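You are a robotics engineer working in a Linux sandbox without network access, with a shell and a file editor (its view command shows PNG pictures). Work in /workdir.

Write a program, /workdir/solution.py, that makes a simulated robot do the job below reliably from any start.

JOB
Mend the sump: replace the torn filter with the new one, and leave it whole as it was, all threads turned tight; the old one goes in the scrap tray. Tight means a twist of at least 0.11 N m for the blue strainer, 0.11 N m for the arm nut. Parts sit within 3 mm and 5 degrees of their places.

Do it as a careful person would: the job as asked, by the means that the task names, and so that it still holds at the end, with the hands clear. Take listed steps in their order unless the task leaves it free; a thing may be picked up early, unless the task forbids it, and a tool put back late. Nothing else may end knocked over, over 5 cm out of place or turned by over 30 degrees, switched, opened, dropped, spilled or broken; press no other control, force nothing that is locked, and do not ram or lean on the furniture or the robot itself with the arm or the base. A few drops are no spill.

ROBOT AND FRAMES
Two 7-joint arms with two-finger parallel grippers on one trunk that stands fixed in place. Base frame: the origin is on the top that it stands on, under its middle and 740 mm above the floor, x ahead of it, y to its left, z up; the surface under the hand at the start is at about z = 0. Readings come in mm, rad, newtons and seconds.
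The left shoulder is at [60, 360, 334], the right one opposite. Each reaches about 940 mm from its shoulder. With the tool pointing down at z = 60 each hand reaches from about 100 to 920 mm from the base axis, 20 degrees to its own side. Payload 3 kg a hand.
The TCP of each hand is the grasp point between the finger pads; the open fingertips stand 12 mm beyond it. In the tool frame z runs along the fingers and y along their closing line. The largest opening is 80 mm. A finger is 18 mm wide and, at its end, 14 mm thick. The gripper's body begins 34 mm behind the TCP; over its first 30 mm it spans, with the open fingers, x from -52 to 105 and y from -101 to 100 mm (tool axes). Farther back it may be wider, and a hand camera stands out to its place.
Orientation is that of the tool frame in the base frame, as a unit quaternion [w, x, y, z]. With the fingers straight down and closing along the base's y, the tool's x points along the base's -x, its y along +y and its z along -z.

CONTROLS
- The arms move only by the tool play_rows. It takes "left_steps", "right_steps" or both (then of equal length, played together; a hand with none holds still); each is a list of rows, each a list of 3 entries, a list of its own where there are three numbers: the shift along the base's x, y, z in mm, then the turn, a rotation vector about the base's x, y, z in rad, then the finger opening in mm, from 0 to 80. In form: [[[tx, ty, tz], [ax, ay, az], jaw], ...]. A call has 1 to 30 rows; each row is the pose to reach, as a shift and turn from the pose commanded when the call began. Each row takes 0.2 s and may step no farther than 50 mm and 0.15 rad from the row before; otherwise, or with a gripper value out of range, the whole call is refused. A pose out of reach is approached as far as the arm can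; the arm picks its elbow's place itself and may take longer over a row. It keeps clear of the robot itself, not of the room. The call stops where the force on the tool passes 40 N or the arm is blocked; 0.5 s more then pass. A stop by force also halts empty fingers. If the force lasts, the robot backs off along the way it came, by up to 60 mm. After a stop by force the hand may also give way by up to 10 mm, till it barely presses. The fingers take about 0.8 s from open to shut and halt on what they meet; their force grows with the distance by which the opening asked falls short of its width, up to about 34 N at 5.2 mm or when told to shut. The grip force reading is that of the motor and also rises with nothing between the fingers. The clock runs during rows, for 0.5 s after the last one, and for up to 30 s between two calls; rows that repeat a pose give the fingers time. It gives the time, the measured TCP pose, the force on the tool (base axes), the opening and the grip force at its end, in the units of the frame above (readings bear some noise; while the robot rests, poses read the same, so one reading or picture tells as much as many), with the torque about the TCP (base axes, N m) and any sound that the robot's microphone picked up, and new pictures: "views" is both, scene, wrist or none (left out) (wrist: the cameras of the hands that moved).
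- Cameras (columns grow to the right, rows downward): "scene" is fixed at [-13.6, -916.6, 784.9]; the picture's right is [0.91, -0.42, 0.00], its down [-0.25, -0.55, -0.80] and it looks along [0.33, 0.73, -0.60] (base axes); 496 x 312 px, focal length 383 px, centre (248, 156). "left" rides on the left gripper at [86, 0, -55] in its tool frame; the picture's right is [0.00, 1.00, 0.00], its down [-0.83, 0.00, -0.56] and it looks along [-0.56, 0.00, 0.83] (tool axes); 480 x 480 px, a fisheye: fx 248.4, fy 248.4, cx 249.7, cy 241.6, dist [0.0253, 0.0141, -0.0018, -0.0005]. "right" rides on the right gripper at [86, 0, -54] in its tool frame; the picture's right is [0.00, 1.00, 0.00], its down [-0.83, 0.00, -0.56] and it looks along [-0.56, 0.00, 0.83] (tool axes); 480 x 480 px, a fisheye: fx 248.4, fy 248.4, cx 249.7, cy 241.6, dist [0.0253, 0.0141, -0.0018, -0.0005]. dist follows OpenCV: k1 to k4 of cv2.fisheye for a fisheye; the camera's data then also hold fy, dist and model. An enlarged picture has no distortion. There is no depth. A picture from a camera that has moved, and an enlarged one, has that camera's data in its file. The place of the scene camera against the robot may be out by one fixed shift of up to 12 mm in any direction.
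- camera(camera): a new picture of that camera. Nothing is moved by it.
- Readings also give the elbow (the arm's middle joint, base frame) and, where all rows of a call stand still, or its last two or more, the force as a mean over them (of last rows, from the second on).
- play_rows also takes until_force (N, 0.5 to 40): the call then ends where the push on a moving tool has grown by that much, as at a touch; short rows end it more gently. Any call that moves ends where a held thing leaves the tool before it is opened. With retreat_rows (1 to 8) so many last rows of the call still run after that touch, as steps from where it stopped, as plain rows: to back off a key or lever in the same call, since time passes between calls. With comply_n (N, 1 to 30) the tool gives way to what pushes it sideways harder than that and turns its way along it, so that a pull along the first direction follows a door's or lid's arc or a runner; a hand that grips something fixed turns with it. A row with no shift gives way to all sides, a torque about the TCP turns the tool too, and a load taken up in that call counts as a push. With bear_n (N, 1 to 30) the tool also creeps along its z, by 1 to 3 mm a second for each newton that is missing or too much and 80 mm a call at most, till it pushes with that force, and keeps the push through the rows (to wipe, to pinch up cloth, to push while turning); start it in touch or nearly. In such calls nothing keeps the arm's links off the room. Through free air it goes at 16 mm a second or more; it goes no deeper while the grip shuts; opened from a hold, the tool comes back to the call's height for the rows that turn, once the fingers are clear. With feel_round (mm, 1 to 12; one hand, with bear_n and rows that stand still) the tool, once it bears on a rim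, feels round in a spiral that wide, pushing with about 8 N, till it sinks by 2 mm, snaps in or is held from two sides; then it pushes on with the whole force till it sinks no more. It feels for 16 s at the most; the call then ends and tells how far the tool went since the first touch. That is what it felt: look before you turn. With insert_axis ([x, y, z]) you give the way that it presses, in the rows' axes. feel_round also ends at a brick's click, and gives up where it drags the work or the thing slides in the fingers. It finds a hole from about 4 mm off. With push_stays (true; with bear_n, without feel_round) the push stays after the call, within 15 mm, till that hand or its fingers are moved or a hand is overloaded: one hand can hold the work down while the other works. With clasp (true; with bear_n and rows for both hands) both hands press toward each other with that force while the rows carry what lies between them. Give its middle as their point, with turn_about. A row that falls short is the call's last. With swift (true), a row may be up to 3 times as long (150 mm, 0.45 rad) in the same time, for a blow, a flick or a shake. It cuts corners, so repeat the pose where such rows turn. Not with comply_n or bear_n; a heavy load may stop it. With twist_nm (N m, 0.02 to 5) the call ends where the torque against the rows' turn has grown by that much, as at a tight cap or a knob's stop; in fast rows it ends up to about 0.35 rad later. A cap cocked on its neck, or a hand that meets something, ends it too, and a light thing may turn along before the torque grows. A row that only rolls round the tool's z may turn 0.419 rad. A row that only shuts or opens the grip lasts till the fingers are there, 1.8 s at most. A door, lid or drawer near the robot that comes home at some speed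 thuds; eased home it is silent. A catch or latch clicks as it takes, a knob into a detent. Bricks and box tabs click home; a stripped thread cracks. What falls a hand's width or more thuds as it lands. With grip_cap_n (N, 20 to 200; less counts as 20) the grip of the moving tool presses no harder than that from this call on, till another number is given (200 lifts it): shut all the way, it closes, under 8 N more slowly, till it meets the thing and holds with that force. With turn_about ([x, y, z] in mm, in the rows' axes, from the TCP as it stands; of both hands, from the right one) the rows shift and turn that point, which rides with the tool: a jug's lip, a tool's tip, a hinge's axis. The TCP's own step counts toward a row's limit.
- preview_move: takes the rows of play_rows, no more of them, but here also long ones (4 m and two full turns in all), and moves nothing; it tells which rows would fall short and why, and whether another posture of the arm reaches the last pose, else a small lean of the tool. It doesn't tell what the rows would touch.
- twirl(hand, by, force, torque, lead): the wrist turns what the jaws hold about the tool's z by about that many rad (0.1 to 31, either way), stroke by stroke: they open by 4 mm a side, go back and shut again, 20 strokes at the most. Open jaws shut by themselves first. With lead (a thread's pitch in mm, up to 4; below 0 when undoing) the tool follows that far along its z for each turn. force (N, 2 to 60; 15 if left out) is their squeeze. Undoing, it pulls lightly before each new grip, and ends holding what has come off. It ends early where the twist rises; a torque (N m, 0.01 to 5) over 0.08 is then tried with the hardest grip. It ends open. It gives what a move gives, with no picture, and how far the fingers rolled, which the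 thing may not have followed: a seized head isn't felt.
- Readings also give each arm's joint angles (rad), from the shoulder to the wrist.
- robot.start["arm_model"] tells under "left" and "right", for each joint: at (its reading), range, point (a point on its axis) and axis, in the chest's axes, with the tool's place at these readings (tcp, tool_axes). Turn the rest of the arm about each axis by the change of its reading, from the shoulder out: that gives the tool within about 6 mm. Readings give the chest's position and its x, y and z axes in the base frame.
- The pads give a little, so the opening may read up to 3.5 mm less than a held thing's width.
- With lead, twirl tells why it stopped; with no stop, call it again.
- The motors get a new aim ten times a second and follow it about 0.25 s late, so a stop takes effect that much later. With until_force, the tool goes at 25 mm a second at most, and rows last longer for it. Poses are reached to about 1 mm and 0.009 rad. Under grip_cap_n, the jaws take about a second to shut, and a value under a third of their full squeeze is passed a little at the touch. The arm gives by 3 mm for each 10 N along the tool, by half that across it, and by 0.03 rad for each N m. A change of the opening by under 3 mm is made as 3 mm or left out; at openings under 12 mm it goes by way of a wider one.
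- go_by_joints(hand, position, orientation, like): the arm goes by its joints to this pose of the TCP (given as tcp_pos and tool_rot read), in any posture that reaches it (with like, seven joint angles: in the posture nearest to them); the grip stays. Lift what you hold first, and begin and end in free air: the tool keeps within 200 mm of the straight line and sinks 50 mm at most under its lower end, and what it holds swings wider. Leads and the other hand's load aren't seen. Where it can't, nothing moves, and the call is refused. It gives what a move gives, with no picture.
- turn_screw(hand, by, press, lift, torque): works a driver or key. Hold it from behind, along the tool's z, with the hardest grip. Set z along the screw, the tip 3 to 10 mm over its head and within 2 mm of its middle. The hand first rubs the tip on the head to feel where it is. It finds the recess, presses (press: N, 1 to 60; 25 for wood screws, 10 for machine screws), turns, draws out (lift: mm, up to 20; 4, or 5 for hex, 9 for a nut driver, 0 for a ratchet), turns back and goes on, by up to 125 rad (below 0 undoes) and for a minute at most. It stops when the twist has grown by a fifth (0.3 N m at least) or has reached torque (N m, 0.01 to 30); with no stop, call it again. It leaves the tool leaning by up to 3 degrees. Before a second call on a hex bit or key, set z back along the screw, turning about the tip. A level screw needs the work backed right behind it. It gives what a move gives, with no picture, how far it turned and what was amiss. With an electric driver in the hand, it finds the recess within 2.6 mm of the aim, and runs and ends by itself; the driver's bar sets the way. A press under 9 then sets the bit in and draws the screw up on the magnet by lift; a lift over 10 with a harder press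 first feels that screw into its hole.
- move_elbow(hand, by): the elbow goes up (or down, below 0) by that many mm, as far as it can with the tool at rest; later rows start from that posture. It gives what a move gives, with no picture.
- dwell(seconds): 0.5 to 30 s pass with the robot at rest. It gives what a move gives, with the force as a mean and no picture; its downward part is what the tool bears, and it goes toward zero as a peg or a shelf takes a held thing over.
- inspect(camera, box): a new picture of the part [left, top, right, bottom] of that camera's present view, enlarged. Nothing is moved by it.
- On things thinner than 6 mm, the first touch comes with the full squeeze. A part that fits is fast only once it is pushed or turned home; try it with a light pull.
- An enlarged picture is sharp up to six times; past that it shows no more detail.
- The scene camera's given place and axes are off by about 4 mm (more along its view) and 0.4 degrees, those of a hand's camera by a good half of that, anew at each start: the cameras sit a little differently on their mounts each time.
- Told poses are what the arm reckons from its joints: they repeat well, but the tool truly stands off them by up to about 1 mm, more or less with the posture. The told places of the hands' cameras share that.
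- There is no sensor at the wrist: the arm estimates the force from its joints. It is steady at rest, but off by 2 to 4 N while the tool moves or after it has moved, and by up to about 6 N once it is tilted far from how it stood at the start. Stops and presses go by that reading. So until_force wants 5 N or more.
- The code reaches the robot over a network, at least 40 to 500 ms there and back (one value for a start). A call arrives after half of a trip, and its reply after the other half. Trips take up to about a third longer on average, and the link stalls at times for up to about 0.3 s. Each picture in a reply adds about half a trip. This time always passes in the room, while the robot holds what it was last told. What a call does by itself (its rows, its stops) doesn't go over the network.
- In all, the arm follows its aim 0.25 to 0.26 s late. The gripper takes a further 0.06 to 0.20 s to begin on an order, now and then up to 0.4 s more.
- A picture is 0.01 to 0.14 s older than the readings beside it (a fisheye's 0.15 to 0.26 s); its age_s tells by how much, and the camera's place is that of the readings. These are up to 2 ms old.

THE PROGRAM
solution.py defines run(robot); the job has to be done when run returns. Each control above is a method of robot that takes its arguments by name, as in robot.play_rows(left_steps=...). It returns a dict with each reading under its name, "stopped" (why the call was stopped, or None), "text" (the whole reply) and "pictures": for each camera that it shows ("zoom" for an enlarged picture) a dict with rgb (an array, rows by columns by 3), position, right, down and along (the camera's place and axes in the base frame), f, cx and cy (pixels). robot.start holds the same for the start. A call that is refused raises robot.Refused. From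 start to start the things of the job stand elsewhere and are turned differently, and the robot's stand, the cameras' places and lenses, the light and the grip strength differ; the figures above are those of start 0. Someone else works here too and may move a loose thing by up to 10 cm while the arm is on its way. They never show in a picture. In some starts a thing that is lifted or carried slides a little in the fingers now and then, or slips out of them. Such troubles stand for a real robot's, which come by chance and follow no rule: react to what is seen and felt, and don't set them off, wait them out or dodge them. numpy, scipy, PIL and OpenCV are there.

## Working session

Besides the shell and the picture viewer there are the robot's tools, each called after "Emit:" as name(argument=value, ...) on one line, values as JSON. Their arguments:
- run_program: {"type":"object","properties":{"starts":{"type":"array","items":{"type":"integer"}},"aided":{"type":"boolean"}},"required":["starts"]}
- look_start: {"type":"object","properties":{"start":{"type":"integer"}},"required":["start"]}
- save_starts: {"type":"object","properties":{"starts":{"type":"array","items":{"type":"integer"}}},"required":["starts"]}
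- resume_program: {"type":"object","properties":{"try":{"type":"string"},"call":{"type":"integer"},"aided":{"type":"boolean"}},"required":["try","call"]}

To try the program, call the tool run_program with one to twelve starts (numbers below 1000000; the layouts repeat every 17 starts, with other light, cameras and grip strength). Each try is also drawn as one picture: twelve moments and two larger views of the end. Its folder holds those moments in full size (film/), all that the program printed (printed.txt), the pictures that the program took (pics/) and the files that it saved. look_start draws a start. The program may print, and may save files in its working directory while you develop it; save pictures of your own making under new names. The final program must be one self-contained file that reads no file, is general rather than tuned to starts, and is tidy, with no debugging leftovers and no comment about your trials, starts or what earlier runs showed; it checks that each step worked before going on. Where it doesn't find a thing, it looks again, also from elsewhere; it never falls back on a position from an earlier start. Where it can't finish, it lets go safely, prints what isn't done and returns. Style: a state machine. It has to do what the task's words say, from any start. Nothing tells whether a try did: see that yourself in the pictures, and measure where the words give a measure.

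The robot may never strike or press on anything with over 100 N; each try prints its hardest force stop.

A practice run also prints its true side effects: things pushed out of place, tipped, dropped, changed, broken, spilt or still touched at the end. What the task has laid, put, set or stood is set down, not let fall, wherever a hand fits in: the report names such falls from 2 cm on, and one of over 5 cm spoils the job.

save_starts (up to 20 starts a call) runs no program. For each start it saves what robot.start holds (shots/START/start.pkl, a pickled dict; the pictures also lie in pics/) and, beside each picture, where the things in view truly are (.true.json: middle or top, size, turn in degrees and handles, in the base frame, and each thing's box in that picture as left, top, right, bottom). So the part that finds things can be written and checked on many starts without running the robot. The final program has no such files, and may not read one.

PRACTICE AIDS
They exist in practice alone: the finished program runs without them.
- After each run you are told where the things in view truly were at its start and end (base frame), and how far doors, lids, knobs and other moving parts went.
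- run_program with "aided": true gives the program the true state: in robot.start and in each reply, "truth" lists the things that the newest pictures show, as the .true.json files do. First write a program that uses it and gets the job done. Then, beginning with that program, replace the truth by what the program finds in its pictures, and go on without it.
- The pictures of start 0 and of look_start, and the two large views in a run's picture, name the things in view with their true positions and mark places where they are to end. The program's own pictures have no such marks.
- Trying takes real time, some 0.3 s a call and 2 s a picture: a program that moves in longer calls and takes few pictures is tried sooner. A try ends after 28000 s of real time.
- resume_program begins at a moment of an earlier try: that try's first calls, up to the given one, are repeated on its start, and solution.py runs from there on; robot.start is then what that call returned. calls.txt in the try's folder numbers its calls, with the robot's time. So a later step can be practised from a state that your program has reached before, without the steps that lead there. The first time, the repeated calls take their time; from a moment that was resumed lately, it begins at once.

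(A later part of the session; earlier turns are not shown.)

```bash
cd /workdir && cat src/d_arm.py src/e_bench.py
```

```text
# ---------------------------------------------------------------------------------------------
# Moving
# ---------------------------------------------------------------------------------------------

class Trouble(Exception):
    """A step didn't work out; it may be tried again."""


HAND_BODY = cloud([block(-28, 28, -101, 101, -100, -34), block(-52, -28, -18, 18, -74, -36),
                   block(66, 106, -18, 18, -76, -35), cylinder(50, -250, -100)], 12)


@lru_cache
def hand_points(opening):
    """Points of the hand in the tool's frame, for clearance tests."""
    return np.r_[HAND_BODY, cloud(finger_solids(opening), 10)]


class Arm:
    """One arm: its readings, the pose it was last told, and what it holds."""

    def __init__(self, robot, side, rest_bearing):
        self.robot, self.side, self.rest_bearing = robot, side, rest_bearing
        self.mirror = 1 if side == "left" else -1
        self.shoulder = np.add(robot.start["arm_model"][side]["point"][0],
                               robot.start["chest position"])
        self.note(robot.start)
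        self.aim, self.jaw = self.tool, 80.0
        self.resting = False                    # out of the other arm's way
        self.mount = np.eye(4)                  # the camera's true place against the told one
        self.white = white_of(robot.start["pictures"][side])
        self.sump = None                        # the sump's pose as this arm measures it
        self.held, self.grip = None, None

    def note(self, reply):
        w, x, y, z = reply[f"{self.side}_tool_rot"]
        self.tool = pose(reply[f"{self.side}_tcp_pos"], Rotation.from_quat([x, y, z, w]).as_rotvec())
        self.opening = reply[f"{self.side}_opening"]
        self.joints = reply[f"{self.side}_joint angles"]

    # -- what is easy for it

    def bearing(self, point):
        """The point's direction from the shoulder in degrees, and its level distance."""
        x, y = point[:2] - self.shoulder[:2]
        return math.degrees(math.atan2(y, x)), math.hypot(x, y)

    def at_bearing(self, degrees, distance, z):
        angle = math.radians(degrees)
        return np.array([self.shoulder[0] + distance * math.cos(angle),
                         self.shoulder[1] + distance * math.sin(angle), z])

    def aloft(self, bearing):
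        """A tool pose high over everything."""
        return tool_pose(self.at_bearing(bearing, 420, 450), bearing)

    def easy_yaw(self, point):
        """The tool's yaw there at which the last joint is in the middle of its range."""
        return self.bearing(point)[0] - 45 * self.mirror

    def roll(self, tool):
        return wrapped(yaw_of(tool) - self.easy_yaw(tool[:3, 3]))

    def strain(self, tool):
        """Zero for an easy pose; one where a joint comes to its end or the other arm is met."""
        along = tool[:3, 2]
        flange = tool[:3, 3] - 207 * along - self.shoulder
        outward = flange * [1, 1, 0]
        outward = outward - (outward @ along) * along
        stretch = np.linalg.norm(flange - 88 * outward / np.linalg.norm(outward))
        across = -2 * self.shoulder[:2] * [0, 1]
        passing = np.clip(across @ flange[:2] / (flange[:2] @ flange[:2]), 0, 1) * flange[:2] - across
        roll, lean = abs(self.roll(tool)), 180 - lean_of(tool)
        return max((265 - stretch) / 85, (stretch - 630) / 75, (roll - 95) / 60,
                   (260 - np.linalg.norm(passing)) / 75, 0.0) + roll / 2000 + lean / 500

    def is_twisted(self):
        """Whether the elbow has drifted far to one side."""
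        return abs(self.joints[2]) > 0.9

    def in_reach(self, poses):
        """Whether the robot itself finds that it can go through these poses."""
        rows = self.rows_for(poses)[::-math.ceil(len(poses) / 30)][::-1]
        return "every row is in reach" in self.robot.preview_move(**{f"{self.side}_steps": rows})["text"]

    # -- rows

    def rows_for(self, poses):
        rows, before = [], np.zeros(3)
        for there in poses:
            turn = turn_of(there @ inverse(self.aim))
            if np.linalg.norm(turn - before) > math.pi:
                turn = turn * (1 - math.tau / np.linalg.norm(turn))
            rows.append([(there[:3, 3] - self.aim[:3, 3]).tolist(), turn.tolist(), float(self.jaw)])
            before = turn
        return rows

    def play(self, poses, **options):
        """Go through these poses, one a row. Returns why the arm stopped early, or None."""
        while poses:
            now, poses = poses[:30], poses[30:]
            reply = self.robot.play_rows(**{f"{self.side}_steps": self.rows_for(now)}, **options)
            self.note(reply)
            stopped = reply["stopped"] or ("out of reach" if "out of reach" in reply["text"] else None)
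            self.aim = self.tool if stopped else now[-1]
            if self.held and (self.is_empty() or "left the tool" in (stopped or "")):
                self.after_slip()
            if stopped:
                return stopped
        return None

    def is_empty(self):
        return self.opening < 0.65 * self.grip.width

    def after_slip(self):
        """Let the thing that slipped come to rest; it is lost unless the fingers have caught it."""
        thing = self.held
        self.note(self.robot.dwell(seconds=2))
        if self.is_empty():
            thing.lose(self.carried(), fell=True)
            self.held = None
        raise Trouble(f"the {thing.name} slipped in the {self.side} hand")

    def between(self, start, end, share, round_base):
        """A pose on the way; the wrist turns the way that its last joint allows."""
        first, last = self.bearing(start[:3, 3]), self.bearing(end[:3, 3])
        swing = self.roll(end) - self.roll(start) + last[0] - first[0]
        point = start[:3, 3] + share * (end[:3, 3] - start[:3, 3])
        if round_base:
            point = self.at_bearing(*np.add(first, share * np.subtract(last, first)), point[2])
        rest = turn_of(flat(0, 0, 0, -swing) @ end @ inverse(start))
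        there = flat(0, 0, 0, share * swing) @ pose(turn=share * rest) @ start
        there[:3, 3] = point
        return there

    def path(self, start, end, step=42.0, round_base=False):
        """The rows from start to end, with a gentle beginning and ending."""
        marks = [self.between(start, end, k / 8, round_base) for k in range(9)]
        count = math.ceil(8 * max(max(np.linalg.norm(b[:3, 3] - a[:3, 3]) / step,
                                      angle_between(a, b) / 8) for a, b in zip(marks, marks[1:])))
        lengths = np.r_[0.5, np.ones(count - 1), 0.5] if count > 1 else np.ones(1)
        return [self.between(start, end, share, round_base)
                for share in np.cumsum(lengths) / lengths.sum()]

    # -- moves

    def follow(self, poses):
        """Move through free air, and come to rest."""
        stopped = self.play(poses + poses[-1:])
        if stopped:
            raise Trouble(f"the {self.side} arm stopped on its way: {stopped}")

    def move(self, target, step=42.0):
        self.follow(self.path(self.aim, target, step))

    def swing(self, bearing):
        """Go from one pose aloft to another by the joints, and end with the elbow up."""
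        target = self.aloft(bearing)
        x, y, z, w = Rotation.from_matrix(target[:3, :3]).as_quat().tolist()
        posture = [-self.mirror * math.radians(bearing), -0.5, 0.0, 2.2, 0.0, 1.4, 0.0]
        reply = self.robot.go_by_joints(hand=self.side, position=target[:3, 3].tolist(),
                                        orientation=[w, x, y, z], like=posture)
        self.note(reply)
        self.aim = self.tool if reply["stopped"] else target
        if reply["stopped"]:
            raise Trouble(f"the {self.side} arm stopped on its way: {reply['stopped']}")

    def settle(self, target):
        """Go to a pose close by, and take out what is left of the level error and the lean."""
        if not np.allclose(self.aim, target, atol=1e-3):
            self.move(target, 20)
        for _ in range(2):
            shift = (target[:3, 3] - self.tool[:3, 3]) * [1, 1, 0]
            turn = turn_of(target @ inverse(self.tool))
            if np.linalg.norm(shift) < 0.65 and np.linalg.norm(turn) < 0.008:
                break
            corrected = pose(turn=0.7 * turn) @ self.aim
            corrected[:3, 3] = self.aim[:3, 3] + 0.6 * shift
            self.follow([corrected])
            self.aim = target

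    def feel(self, height, force=7.0):
        """Go up or down to this height, ever more slowly, but stop at a touch. Returns whether it touched."""
        start, way = self.aim, height - self.aim[2, 3]
        left = np.r_[np.arange(0, min(abs(way) + 0.01, 16), 2), np.arange(16, abs(way), 5)]
        stopped = self.play([lifted(start, way - math.copysign(rest, way)) for rest in left[::-1]],
                            until_force=force)
        if stopped:
            self.aim = lifted(start, self.tool[2, 3] - start[2, 3])
        return stopped is not None

    def spin(self, degrees):
        """Roll the tool briskly about its own axis, anticlockwise from above."""
        start, count = self.aim, math.ceil(abs(degrees) / 22)
        stopped = self.play([start @ flat(0, 0, 0, -degrees * (k + 1) / count) for k in range(count)])
        if stopped:
            raise Trouble(f"the {self.side} wrist stopped turning: {stopped}")

    def screw(self, degrees, axis, pitch, torque):
        """Follow a thread about an upright axis till the torque stops it. Returns the degrees turned."""
        start, count = self.aim, math.ceil(abs(degrees) / 8.4)

        def turned(angle):
            return about(axis, flat(0, 0, pitch * angle / 360, angle)) @ start

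        if self.play([turned(degrees * (k + 1) / count) for k in range(count)], twist_nm=torque):
            measured = degrees / 2 + wrapped(yaw_of(self.tool) - yaw_of(start) - degrees / 2)
            degrees = float(np.clip(measured, *sorted((0, degrees))))
            self.aim = turned(degrees)
        return degrees

    # -- fingers and camera

    def open(self, opening):
        self.held, self.jaw = None, min(opening, 80)
        self.play([self.aim])

    def shut_on(self, thing, grip):
        self.jaw = 0
        self.play([self.aim] * 2)
        if not grip.width - 4 < self.opening < grip.width + 3:
            raise Trouble(f"the fingers didn't get hold of the {thing.name}")
        self.held, self.grip = thing, grip

    def carried(self):
        """The held thing's pose."""
        return self.tool @ self.grip.pose

    def load(self):
        """(shape, pose) of what is held."""
        return [(self.held.shape, self.carried())] if self.held else []

    def body(self):
        """Points of the hand, and of what it holds, in the tool's frame."""
        hand = hand_points(round(max(self.opening, self.jaw)))
        return np.r_[hand, apply(self.grip.pose, self.held.cloud)] if self.held else hand

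    def photograph(self):
        picture = self.robot.camera(camera=self.side)["pictures"][self.side]
        return View(picture, self)


# ---------------------------------------------------------------------------------------------
# The bench: what stands where, where there is room, and how to get there
# ---------------------------------------------------------------------------------------------

CELL = 2.5
GRID = np.stack(np.meshgrid(np.arange(-150, 900, CELL), np.arange(-950, 950, CELL), indexing="ij"), -1)
UNKNOWN_HEIGHT = 285.0      # taken for all that is neither bare table nor a thing of the job
LOOSE_HEIGHT = 58.0         # a loose thing may have been moved to anywhere
CLEARANCE = 15.0
CEILING = 520.0
MIDDLE = np.array([400.0, 0.0, 0.0])


def cells(points):
    index = np.round((points[..., :2] - GRID[0, 0]) / CELL).astype(int)
    return tuple(np.clip(index[..., k], 0, GRID.shape[k] - 1) for k in (0, 1))


def widened(image, margin):
    size = 2 * round(margin / CELL) + 1
    return cv2.dilate(image.astype(np.float32), cv2.getStructuringElement(cv2.MORPH_ELLIPSE, (size, size)))


def disc(centre, radius):
    return np.linalg.norm(GRID - centre[:2], axis=-1) < radius


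def relief(placed):
    """How high these (shape, pose) pairs stand on each cell."""
    heights = np.zeros(GRID.shape[:2], np.float32)
    solids = [apply(where, solid.corners) for shape, where in placed for solid in shape.solids]
    for corners in sorted(solids, key=lambda corners: corners[:, 2].max()):
        outline = cv2.convexHull(np.c_[cells(corners)[::-1]].astype(np.int32))
        cv2.fillConvexPoly(heights, outline, corners[:, 2].max())
    return heights


@dataclass
class Stance:
    """An arm's way of holding a thing at some place, and how awkward it is."""
    arm: Arm
    grip: Grip
    tool: np.ndarray = None
    cost: float = math.inf


class Bench:
    def __init__(self, things, arms):
        self.things = things
        self.bare = np.zeros(GRID.shape[:2], bool)
        self.columns = np.any([disc(np.zeros(2), 85)] + [disc(arm.shoulder, 90) for arm in arms], axis=0)
        self.barred = []        # (arm, tool pose) that the robot has found out of its reach

    def placed(self, *without):
        """(shape, pose) of all other things whose place is known."""
        return [(thing.shape, thing.pose) for thing in self.things.values()
                if thing.pose is not None and thing not in without]

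    def in_sump(self):
        return [thing for thing in self.things.values() if thing.seated or thing.name == "sump"]

    def loose(self):
        return [thing for thing in self.things.values()
                if thing.pose is not None and thing not in self.in_sump()]

    def note_table(self, view):
        """Mark the table that this view shows to be bare."""
        green = cv2.erode(view.colours["green"] * view.usable, np.ones((3, 3)))
        pixels = view.project(np.dstack([GRID, np.zeros(GRID.shape[:2])]))
        self.bare |= (view.read(green, pixels) > 0.99) & disc(view.eye, 2.2 * view.eye[2])

    def is_table(self, point):
        return self.bare[disc(point, 40)].any()

    def heights(self, *without):
        """How high things stand on each cell, with a margin round them."""
        self.bare |= widened(relief(self.placed()), 20) > 0
        unknown = cv2.morphologyEx((~self.bare).astype(np.float32), cv2.MORPH_OPEN, np.ones((9, 9)))
        return np.maximum(widened(unknown, 10) * UNKNOWN_HEIGHT,
                          widened(relief(self.placed(*without)), 4))

    def headroom(self, points, heights):
        """How far the nearest of these points is above what stands under it."""
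        under = cells(points)
        return -math.inf if self.columns[under].any() else (points[:, 2] - heights[under]).min()

    def is_barred(self, arm, tool):
        return any(arm is who and gap(tool, there) < 40 and angle_between(tool, there) < 17
                   for who, there in self.barred)

    def stance(self, arm, thing, grip, where, heights, in_sump=False):
        """The arm's easiest tool pose that holds the thing at where with this grip."""
        tool, yaws = where @ inverse(grip.pose), [0]
        if in_sump and not grip.for_sump:
            return Stance(arm, grip)
        if in_sump and thing.seat_yaws:
            yaws = thing.seat_yaws[:1]
        elif thing.spins(where):
            easy = (arm.easy_yaw(where[:3, 3]) - yaw_of(tool)) * np.sign(where[2, 2])
            yaws = easy + np.arange(-120, 121, 15)
        tools = [where @ flat(0, 0, 0, yaw) @ inverse(grip.pose) for yaw in yaws]
        costs = [max(arm.strain(tool), arm.strain(lifted(tool, 100))) for tool in tools]
        hand = hand_points(grip.opening)
        for k in np.argsort(costs):
            if (costs[k] < 1.1 and self.headroom(apply(tools[k], hand), heights) > 1
                    and not self.is_barred(arm, tools[k])):
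                return Stance(arm, grip, tools[k], costs[k])
        return Stance(arm, grip)

    def spot(self, thing, rest, stances, near, kept_free=()):
        """A free place on the table for the thing to rest so, at which all these arms can hold it."""
        heights = widened(self.heights(thing), 12)
        taken = (heights > 0) | (widened(self.columns, 40) > 0)
        for centre in kept_free:
            taken |= disc(centre, 45)
        room = ndimage.distance_transform_edt(~taken) * CELL
        points = GRID[::8, ::8][room[::8, ::8] > 25]
        points = points[[all(180 < s.arm.bearing(point)[1] < 800 for s in stances) for point in points]]
        options = []
        for yaw in (0,) if thing.spins(rest) else range(0, 360, 15):
            footprint = apply(flat(0, 0, 0, yaw) @ rest, thing.cloud)[:, :2]
            margins = room[cells(points[:, None] + footprint)].min(1)
            costs = np.linalg.norm(points - near[:2], axis=1) / 2500 + np.maximum(48 - margins, 0) / 100
            options += [(cost, *point, yaw) for cost, point, margin in zip(costs, points, margins)
                        if margin > 12]
        best, best_cost = None, 1.3
        for cost, x, y, yaw in sorted(options):
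            if cost >= best_cost - 0.1:
                break
            where = flat(x, y, 0, yaw) @ rest
            cost += sum(self.stance(s.arm, thing, s.grip, where, heights).cost for s in stances)
            if cost < best_cost:
                best, best_cost = where, cost
        if best is None:
            raise Trouble(f"there is no room for the {thing.name}")
        return best

    def routes(self, arm, target):
        """Ways over all things to target, or to as little above it as is clear; the best first."""
        heights, body = np.maximum(widened(self.heights(), 10), LOOSE_HEIGHT), arm.body()

        def clear_height(tool):
            return tool[2, 3] + CLEARANCE - self.headroom(apply(tool, body), heights)

        def inward(tool):
            way = (MIDDLE - tool[:3, 3]) * [1, 1, 0]
            return pose(way * min(1, 130 / (np.linalg.norm(way) + 1e-6))) @ tool

        def raised(tool, level):
            return lifted(tool, max(level - tool[2, 3], 0))

        def legs(stops, step, round_base):
            """Rows through the stops, with a halt at each, so that no corner is cut."""
            return [tool for a, b in zip(stops, stops[1:]) if not np.allclose(a, b, atol=1e-3)
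                    for tool in arm.path(a, b, step, round_base) + [b]]

        start, routes = arm.aim, []
        end = raised(target, min(clear_height(target), CEILING))
        for stops in ([start, end], [start, inward(end), end], [start, inward(start), end],
                      [start, inward(start), inward(end), end]):
            for round_base in (False, True):
                needs = [(clear_height(tool), tool[2, 3]) for tool in legs(stops, 14, round_base)]
                level = max([clear for clear, z in needs if clear > z + 1], default=0.0)
                if level < CEILING:
                    way = legs([start, *(raised(stop, level) for stop in stops), end], 42, round_base)
                    routes.append((len(way) + 60 * max(map(arm.strain, way + [end])), way or [end]))
        return [way for _, way in sorted(routes, key=lambda route: route[0])]
```

```bash
cd /workdir && cat src/f_scout.py src/g_fitter.py
```

```text
# ---------------------------------------------------------------------------------------------
# Getting about and finding things
# ---------------------------------------------------------------------------------------------

class Scout:
    def __init__(self, robot):
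        self.robot = robot
        self.things = make_things()
        self.sump, self.tray = self.things["sump"], self.things["scrap tray"]
        self.arms = [Arm(robot, "right", -115), Arm(robot, "left", 30)]
        self.bench = Bench(self.things, self.arms)

    # -- getting about

    def go(self, arm, target, then=None):
        """Take the tool to target or to just above it, from where it must be able to go on to then."""
        for way in self.bench.routes(arm, target)[:4]:
            if arm.in_reach(way + ([] if then is None else arm.path(way[-1], then))):
                arm.follow(way)
                return
        self.bench.barred.append((arm, target if then is None else then))
        raise Trouble(f"there is no clear way for the {arm.side} hand")

    def straighten(self, arm):
        """Bring the hand aloft in front of its shoulder, with the elbow up."""
        if not arm.resting:
            self.go(arm, arm.aloft(0))
        if arm.is_twisted():
            self.bench.barred = [entry for entry in self.bench.barred if entry[0] is not arm]
        if arm.resting or arm.is_twisted():
            arm.resting = False
            arm.swing(0)

    def retire(self, arm):
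        if not arm.resting:
            self.straighten(arm)
            arm.swing(arm.rest_bearing)
            arm.resting = True

    def travel(self, arm, target, then=None):
        """Like go, with the other arm out of the way."""
        for other in self.arms:
            if other is not arm:
                self.retire(other)
        if arm.resting or (arm.is_twisted() and not arm.held and gap(arm.aim, target) > 60):
            self.straighten(arm)
        self.go(arm, target, then)

    def viewpoint(self, arm, point, roll, z):
        """A tool pose over the point, or as near to it as is easy for the arm."""
        bearing, distance = arm.bearing(point)
        point = arm.at_bearing(bearing, np.clip(distance, 350, 660), z)
        return tool_pose(point, arm.easy_yaw(point) + roll * arm.mirror)

    def lookouts(self, arm):
        """High poses from which the hand's camera overlooks the table."""
        places = ((0, 360, 0), (-50, 430, -90), (-25, 520, -180), (35, 420, 35), (-65, 520, -65))
        return [tool_pose(arm.at_bearing(arm.mirror * bearing, distance, 380), arm.mirror * yaw)
                for bearing, distance, yaw in places]

    def handiest(self, point):
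        """The arm that looks at this point most easily; one that is out already goes first."""
        def cost(arm):
            tool = self.viewpoint(arm, point, 0, 230)
            return arm.strain(tool) + np.linalg.norm(tool[:2, 3] - point[:2]) / 100 + 0.5 * arm.resting

        return min(self.arms, key=cost)

    # -- the sump

    def sump_with_parts(self, *without):
        parts = [thing for thing in self.bench.in_sump() if thing not in (self.sump, *without)]
        return joined([(self.sump.shape, np.eye(4))] + [(part.shape, part.in_sump()) for part in parts])

    def note_sump(self, where):
        self.sump.pose = where
        for thing in self.things.values():
            if thing.seated:
                thing.pose = where @ thing.in_sump()

    def fit_sump(self, views, start, load=(), **options):
        """Fit the sump with the parts that are fast in it; the spray arm is free to turn."""
        spray_arm = self.things["spray arm"]
        fixed = [thing for thing in self.bench.in_sump() if thing is not spray_arm]
        others = self.bench.placed(*fixed) + list(load)
        return fit_edges(views, self.sump_with_parts(spray_arm), start, others, **options)

    def measure_sump(self, arm):
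        """Look at the sump from all round, to learn its pose and how this arm's camera sits."""
        views, fits, guess = [], [], self.sump.pose
        for roll in (90, 30, -30, -90):
            self.travel(arm, self.viewpoint(arm, guess[:3, 3], roll, 230))
            views.append(arm.photograph())
        for start in (guess, guess @ flat(0, 0, 0, 180)):
            self.note_sump(start)
            fits.append(self.fit_sump(views, start, mount=arm.mount, reaches=FROM_AFAR))
        where, share, mount = max(fits, key=lambda fit: fit[1])
        if share < 0.68:
            self.sump.pose = None
            raise Trouble("the sump doesn't look as it should")
        arm.sump, arm.mount = where, mount
        self.note_sump(where)
        for view in views:
            view.remount(mount)
            self.study(view, arm)

    # -- loose things

    def unhidden(self, view, others):
        """The part of the view in which a loose thing would stand out from the table or the tray."""
        return view.hidden_by([other for other in others if other[0] is not self.tray.shape])

    def in_tray(self, where, thing):
        x, y, _ = apply(inverse(self.tray.pose) @ where, thing.middle)
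        return abs(x) < 60 and abs(y) < 50

    def locate(self, view, thing, near, span, load=()):
        """Search the table within span of near for the thing. Returns whether it was found."""
        before = thing.last if thing.pose is None else thing.pose
        others = self.bench.placed(thing) + list(load)
        found = search(view, thing, others, self.unhidden(view, others), near, span,
                       thing.rests if thing.fell else thing.rests[:1])
        if before is not None:
            found = [(quality - angle_between(thing.motion(before, where), np.eye(4)) / 1800, where)
                     for quality, where in found if self.bench.is_table(where[:3, 3])]
        if found:
            thing.pose = max(found, key=lambda entry: entry[0])[1]
            if thing is not self.tray and self.tray.pose is not None and self.in_tray(thing.pose, thing):
                thing.pose = lifted(thing.pose, TRAY_FLOOR)
        return bool(found)

    def is_in_seat(self, view, thing):
        """Whether the view shows the thing in its seat, or as far up its thread as it is thought to be."""
        start = self.sump.pose @ thing.in_sump()
        where, share, _ = fit_edges([view], thing.shape, start, self.bench.placed(thing), reaches=(5, 4, 3, 2.5))
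        return share > 0.55 and gap(where, start) < 3

    def study(self, view, arm):
        """Note what the view shows of bare table, of missing things and of things that were moved."""
        self.bench.note_table(view)
        if self.sump.pose is None:
            whole = Thing("whole sump", self.sump_with_parts(), "any")
            if self.locate(view, whole, view.eye, 600):
                self.note_sump(whole.pose)
        for thing in list(self.things.values())[::-1]:
            if thing is self.sump or thing is arm.held or thing.seated:
                continue
            if thing.pose is not None:
                if is_gone(view, thing, view.hidden_by(self.bench.placed(thing) + arm.load())):
                    self.locate(view, thing, thing.pose[:3, 3], 130, arm.load())
            elif thing.last is None or not self.locate(view, thing, thing.last[:3, 3], 250, arm.load()):
                self.locate(view, thing, view.eye, 600, arm.load())

    def look(self, arm):
        view = arm.photograph()
        self.study(view, arm)
        return view

    def find(self, thing):
        """Look for the thing from over where it was last, then from high over the whole table."""
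        places = [(arm, lookout) for arm in self.arms for lookout in self.lookouts(arm)]
        if thing.last is not None:
            point = thing.last[:3, 3]
            arm = self.handiest(point)
            places = [(arm, self.viewpoint(arm, point, roll, 250)) for roll in (0, 90, -90)] + places
        for arm, tool in places:
            if self.bench.is_barred(arm, tool):
                continue
            self.travel(arm, tool)
            view = self.look(arm)
            if thing.pose is None and thing.fell and gap(thing.last, self.sump.pose) < 200:
                thing.undone = thing.thread
                thing.seated = self.is_in_seat(view, thing)
                self.note_sump(self.sump.pose)
            if thing.pose is not None:
                return
        raise Trouble(f"the {thing.name} is nowhere to be seen")

    def sight(self, arm, thing):
        """Find a loose thing anew from close by; it may have been moved."""
        view, others = self.look(arm), self.bench.placed(thing) + arm.load()
        quality, where = judge(view, thing, thing.pose, others, self.unhidden(view, others))
        if quality > 0:
            thing.pose = where
        if quality == 0 or thing.fell:
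            if not self.locate(view, thing, thing.pose[:3, 3], 160, arm.load()) and quality == 0:
                thing.lose(thing.pose)
                raise Trouble(f"the {thing.name} isn't where it was")


# ---------------------------------------------------------------------------------------------
# Taking, screwing and putting
# ---------------------------------------------------------------------------------------------

HAND_OVER = 0.45            # what setting a thing down for a better stance costs
STOP_TWIST = 0.35           # N m; the wrist's own friction may pass for this much
MORE_TWIST = 0.15           # N m; what has to come on top of it at a true stop
PROBES = [(radius * math.cos(angle), radius * math.sin(angle))      # offsets tried at a seat's rim
          for radius, count in ((0, 2), (1.6, 6), (3.2, 8))
          for angle in np.linspace(0, math.tau, count, endpoint=False)]


def most_upright(thing, grip):
    """The thing as upright as it can be set on the table from this grip."""
    tilts = np.arange(-55, 36)
    ups = -np.c_[np.sin(np.radians(tilts)), np.zeros(len(tilts)), np.cos(np.radians(tilts))]
    clear = ((hand_points(grip.opening) @ ups.T).min(0)
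             > (apply(grip.pose, thing.shape.corners) @ ups.T).min(0) + 1.2)
    tilt = tilts[np.argmax(ups @ grip.pose[:3, 2] + 10 * clear)]
    return thing.resting(tool_pose((0, 0, 0), 0, tilt) @ grip.pose)


class Fitter(Scout):
    def __init__(self, robot):
        super().__init__(robot)
        self.kept_free = []     # a place for handing things over

    # -- taking

    def stances(self, thing, where, grips, in_sump):
        """For each arm and each of the grips, the best stance at where."""
        heights = self.bench.heights(thing, *(self.bench.in_sump() if in_sump else ()))
        return [self.bench.stance(arm, thing, grip, where, heights, in_sump)
                for arm in self.arms for grip in grips]

    def plan(self, thing, goal, in_sump):
        """The stance in which to take the thing, and the one for its goal if it must change hands."""
        grips = thing.grips_now()
        takes = self.stances(thing, thing.pose, grips, thing.seated)
        for take in takes:
            take.cost += 0.3 * (not take.grip.for_sump) + lean_of(most_upright(thing, take.grip)) / 50
        gives = takes if goal is None else self.stances(thing, goal, grips, in_sump)
        if not all(any(stance.tool is not None for stance in options) for options in (takes, gives)):
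            raise Trouble(f"no hand can get at the {thing.name} or its place")
        take, give = min(zip(takes, gives), key=lambda pair: pair[0].cost + pair[1].cost)
        best_take, best_give = (min(options, key=lambda s: s.cost) for options in (takes, gives))
        if take.cost + give.cost > best_take.cost + best_give.cost + HAND_OVER:
            return best_take, best_give
        return take, None

    def approach(self, thing, goal, in_sump):
        """Bring an open hand over the thing. Returns the plan for it."""
        for _ in range(4):
            take, give = self.plan(thing, goal, in_sump)
            arm, planned = take.arm, thing.pose
            arm.jaw = take.grip.opening
            if thing.seated:
                take.tool = arm.sump @ inverse(self.sump.pose) @ take.tool
                self.travel(arm, lifted(take.tool, 45), take.tool)
                return take, give
            for height in (110, 40):
                self.travel(arm, lifted(take.tool, height), take.tool)
                self.sight(arm, thing)
                tool = thing.motion(planned, thing.pose) @ take.tool
                if gap(tool, take.tool) > 12 or angle_between(tool, take.tool) > 10:
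                    break
            else:
                take.tool = tool
                return take, give
        raise Trouble(f"the {thing.name} doesn't stay where it was seen")

    def grasp(self, thing, take):
        """Come down round the thing and shut the fingers on it."""
        arm, z = take.arm, take.tool[2, 3]
        arm.settle(lifted(take.tool, min(thing.shape.top(thing.pose) + 21, arm.aim[2, 3]) - z))
        if arm.feel(z) and arm.tool[2, 3] > z + 2.5:
            raise Trouble(f"the fingers met something on their way down to the {thing.name}")
        arm.shut_on(thing, take.grip)
        if not thing.seated:
            where, share = self.seen_in_hand(arm.photograph(), arm)
            if share < 0.35 or gap(where, arm.carried()) > 8:
                raise Trouble(f"the {thing.name} isn't between the fingers as it should be")

    def lift_out(self, arm):
        """Draw the held thing straight up, clear of what it stood in."""
        thing, z = arm.held, arm.aim[2, 3]
        rise = 12.0
        if thing.seated:
            rise = np.clip(self.sump.shape.top(self.sump.pose) + 8 - thing.pose[2, 3], 12, thing.entry + 40)
        if arm.feel(z + rise, force=20):
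            arm.feel(z)
            raise Trouble(f"the {thing.name} doesn't come free")
        thing.lose(thing.pose)

    def fetch(self, thing, goal=None, in_sump=False):
        """Get the thing into a hand that can take it to goal; returns that arm."""
        for _ in range(3):
            take, give = self.approach(thing, goal, in_sump)
            arm = take.arm
            self.grasp(thing, take)
            if thing.seated and thing.pitch:
                self.unscrew(arm)
            self.lift_out(arm)
            if give is None:
                return arm
            self.set_down(arm, self.bench.spot(thing, thing.rests[0], [take, give], arm.aim[:3, 3]))
        raise Trouble(f"the {thing.name} can't be handed over")

    # -- holding

    def seen_in_hand(self, view, arm):
        """The held thing's pose as the view shows it, and the share of its edges that show there."""
        fits = []
        for sunk, turned in ((0, 0), (7, 0), (3, 0.3), (3, -0.3), (3, 0.6), (3, -0.6)):
            start = arm.tool @ pose((0, 0, sunk), (0, turned, 0)) @ arm.grip.pose
            where, share, _ = fit_edges([view], arm.held.shape, start, (), IN_THE_GRIP, arm.tool,
                                        reaches=(14, 10, 8, 6, 4, 3, 2.5))
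            fits.append((where, share - 0.1 * bool(fits)))
            if fits[0][1] > 0.6:
                break
        return max(fits, key=lambda fit: fit[1])

    def check_grip(self, arm):
        """See how the held thing sits in the fingers; it may have slid. Returns the view."""
        view, thing, before = self.look(arm), arm.held, arm.carried()
        where, share = self.seen_in_hand(view, arm)
        shift, turned = apply(where, thing.middle) - apply(before, thing.middle), angle_between(where, before)
        if share > 0.4:
            arm.grip = replace(arm.grip, pose=inverse(arm.tool) @ (where if turned > 3 else pose(shift) @ before))
            if turned > 7 or np.linalg.norm(shift) > 8:
                raise Trouble(f"the {thing.name} has slid in the fingers")
        return view

    def withdraw(self, arm):
        """Open the fingers and draw them up clear of what they held."""
        if arm.opening > 3:
            arm.open(max(arm.jaw, arm.opening + 14))
        if arm.feel(arm.aim[2, 3] + 32, force=12):
            raise Trouble(f"the {arm.side} hand caught on something")

    # -- threads

    def stroke_yaws(self, arm, thing):
        """The tool's yaws between which it can turn the thing in the sump."""
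        if thing.seat_yaws:
            return [yaw_of(arm.sump) + yaw for yaw in thing.seat_yaws]
        easy = arm.easy_yaw(apply(arm.sump, thing.seat[:3, 3]))
        return easy - 90, easy + 90

    def stroke_to(self, arm, end):
        """The turn in degrees from the tool's yaw to the first (0) or last (1) yaw of a stroke."""
        yaws = self.stroke_yaws(arm, arm.held)
        return yaws[end] - np.mean(yaws) - wrapped(yaw_of(arm.aim) - np.mean(yaws))

    def new_grip(self, arm, end):
        """Let go of a threaded part, turn to one end of the stroke and take it again."""
        thing, turn = arm.held, self.stroke_to(arm, end)
        grip = thing.grips[0]
        self.note_sump(self.sump.pose)
        arm.open(grip.width + 12)
        arm.spin(turn)
        arm.move(tool_pose((arm.sump @ thing.in_sump() @ inverse(grip.pose))[:3, 3], yaw_of(arm.aim)))
        arm.shut_on(thing, grip)

    def on_thread(self, arm):
        """Whether the held part withstands a light pull."""
        start = arm.aim
        if not arm.feel(start[2, 3] + 8, force=9):
            return False
        arm.move(start)
        return True

    def unscrew(self, arm):
        """Turn the held part back stroke by stroke, till it comes free."""
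        thing = arm.held
        thing.fitted = False
        for _ in range(8 + 3 * round(thing.thread / thing.pitch)):
            stroke = self.stroke_to(arm, 1)
            arm.spin(stroke)
            thing.undone = min(thing.undone + thing.pitch * stroke / 360, thing.thread)
            if not self.on_thread(arm):
                return
            self.new_grip(arm, 0)
        raise Trouble(f"the {thing.name} doesn't come off its thread")

    def screw_in(self, arm):
        """Turn the held part down its thread till it stops, or till the full grip slips on it."""
        thing, left = arm.held, arm.held.thread
        axis = apply(arm.sump, thing.seat[:3, 3])
        for _ in range(10 + 3 * round(thing.thread / thing.pitch)):
            stroke = self.stroke_to(arm, 0)
            turned = arm.screw(stroke, axis, thing.pitch, STOP_TWIST)
            left += thing.pitch * turned / 360
            thing.undone = max(left, 0.0)
            if not thing.seated and not self.on_thread(arm):
                thing.fell = True
                raise Trouble(f"the {thing.name} didn't take its thread")
            thing.seated = True
            self.note_sump(self.sump.pose)
            stopped = left < thing.pitch and turned - stroke > 15 and arm.screw(-15, axis, 0, MORE_TWIST) > -9
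            if stopped or left < -1.5 * thing.pitch:
                thing.undone = 0.0
                return
            self.new_grip(arm, 1)
        raise Trouble(f"the {thing.name} jams on its thread")

    # -- putting

    def set_down(self, arm, where):
        """Set the held thing on the table or in the tray, and see how it has come to rest."""
        thing, level = arm.held, arm.held.shape.bottom(where)
        tool = self.bench.stance(arm, thing, arm.grip, where, self.bench.heights()).tool
        if tool is None:
            raise Trouble(f"the {arm.side} hand can't get the {thing.name} to its place")
        self.travel(arm, tool, tool)
        self.check_grip(arm)
        z = arm.tool[2, 3] + level - thing.shape.bottom(arm.carried())
        if self.bench.headroom(apply(lifted(tool, z - tool[2, 3]), arm.body()), self.bench.heights()) < -5:
            raise Trouble(f"the place for the {thing.name} is no longer free")
        if not arm.feel(z - 8) or arm.tool[2, 3] > z + 6:
            raise Trouble(f"the {thing.name} didn't come to stand")
        self.note_rest(thing, arm.carried(), level)
        arm.open(arm.grip.width + 12)
        room = apply(arm.tool, arm.body())[:, 2].min() - level
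        arm.feel(arm.aim[2, 3] - np.clip(room, 1, 4), force=5)      # strips off what clings to a pad
        self.withdraw(arm)
        self.travel(arm, lifted(tool, 60))
        self.sight(arm, thing)

    def note_rest(self, thing, where, level):
        """The thing is let go at where; it will settle upright unless it leans far."""
        thing.fell = lean_of(where) > 10
        x, y, _ = apply(where, thing.middle)
        thing.pose = where if thing.fell else flat(x, y, level, yaw_of(where))

    def put_aside(self, arm):
        """Set the held thing on a free spot, as upright as the grip allows."""
        rest = most_upright(arm.held, arm.grip)
        self.set_down(arm, self.bench.spot(arm.held, rest, [Stance(arm, arm.grip)], arm.aim[:3, 3],
                                           self.kept_free))

    def line_up(self, arm, place):
        """The tool pose that puts the held part at this place in the sump, by one picture of both."""
        view = self.check_grip(arm)
        sump, share, _ = self.fit_sump([view], arm.sump, arm.load(), freedom=NEARLY_LEVEL, reaches=(4, 3, 2.5))
        error = (apply(sump, place[:3, 3] + [0, 0, arm.held.entry]) - apply(arm.sump, place[:3, 3])) * [1, 1, 0]
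        if share < 0.4 or np.linalg.norm(error) > 4:
            error = np.zeros(3)
        return pose(error) @ arm.sump @ place @ inverse(arm.grip.pose)

    def insert(self, arm):
        """Lower the held part into its seat, or on to the start of its thread."""
        thing = arm.held
        yaw = thing.seat_yaws[0] if thing.seat_yaws else 0
        if thing.pitch:
            yaw = self.stroke_yaws(arm, thing)[1] - yaw_of(arm.sump)
        place, entry = lifted(thing.seat @ flat(0, 0, 0, yaw), thing.thread), thing.entry - thing.thread
        tool = arm.sump @ place @ inverse(arm.grip.pose)
        self.travel(arm, tool, tool)
        for x, y in PROBES:
            if x == y == 0:
                tool = self.line_up(arm, place)
            z = tool[2, 3]
            if arm.aim[2, 3] > z + entry + 12:
                arm.move(lifted(tool, arm.aim[2, 3] - z))
                if arm.feel(z + entry + 5):
                    break
            arm.settle(pose((x, y, entry + 5)) @ tool)
            if arm.feel(z - 7) and abs(arm.tool[2, 3] - z) < 3:
                thing.undone = thing.thread
                return
            if arm.feel(z + entry + 5, force=15):
                break
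        raise Trouble(f"the {thing.name} doesn't go into its seat")
```

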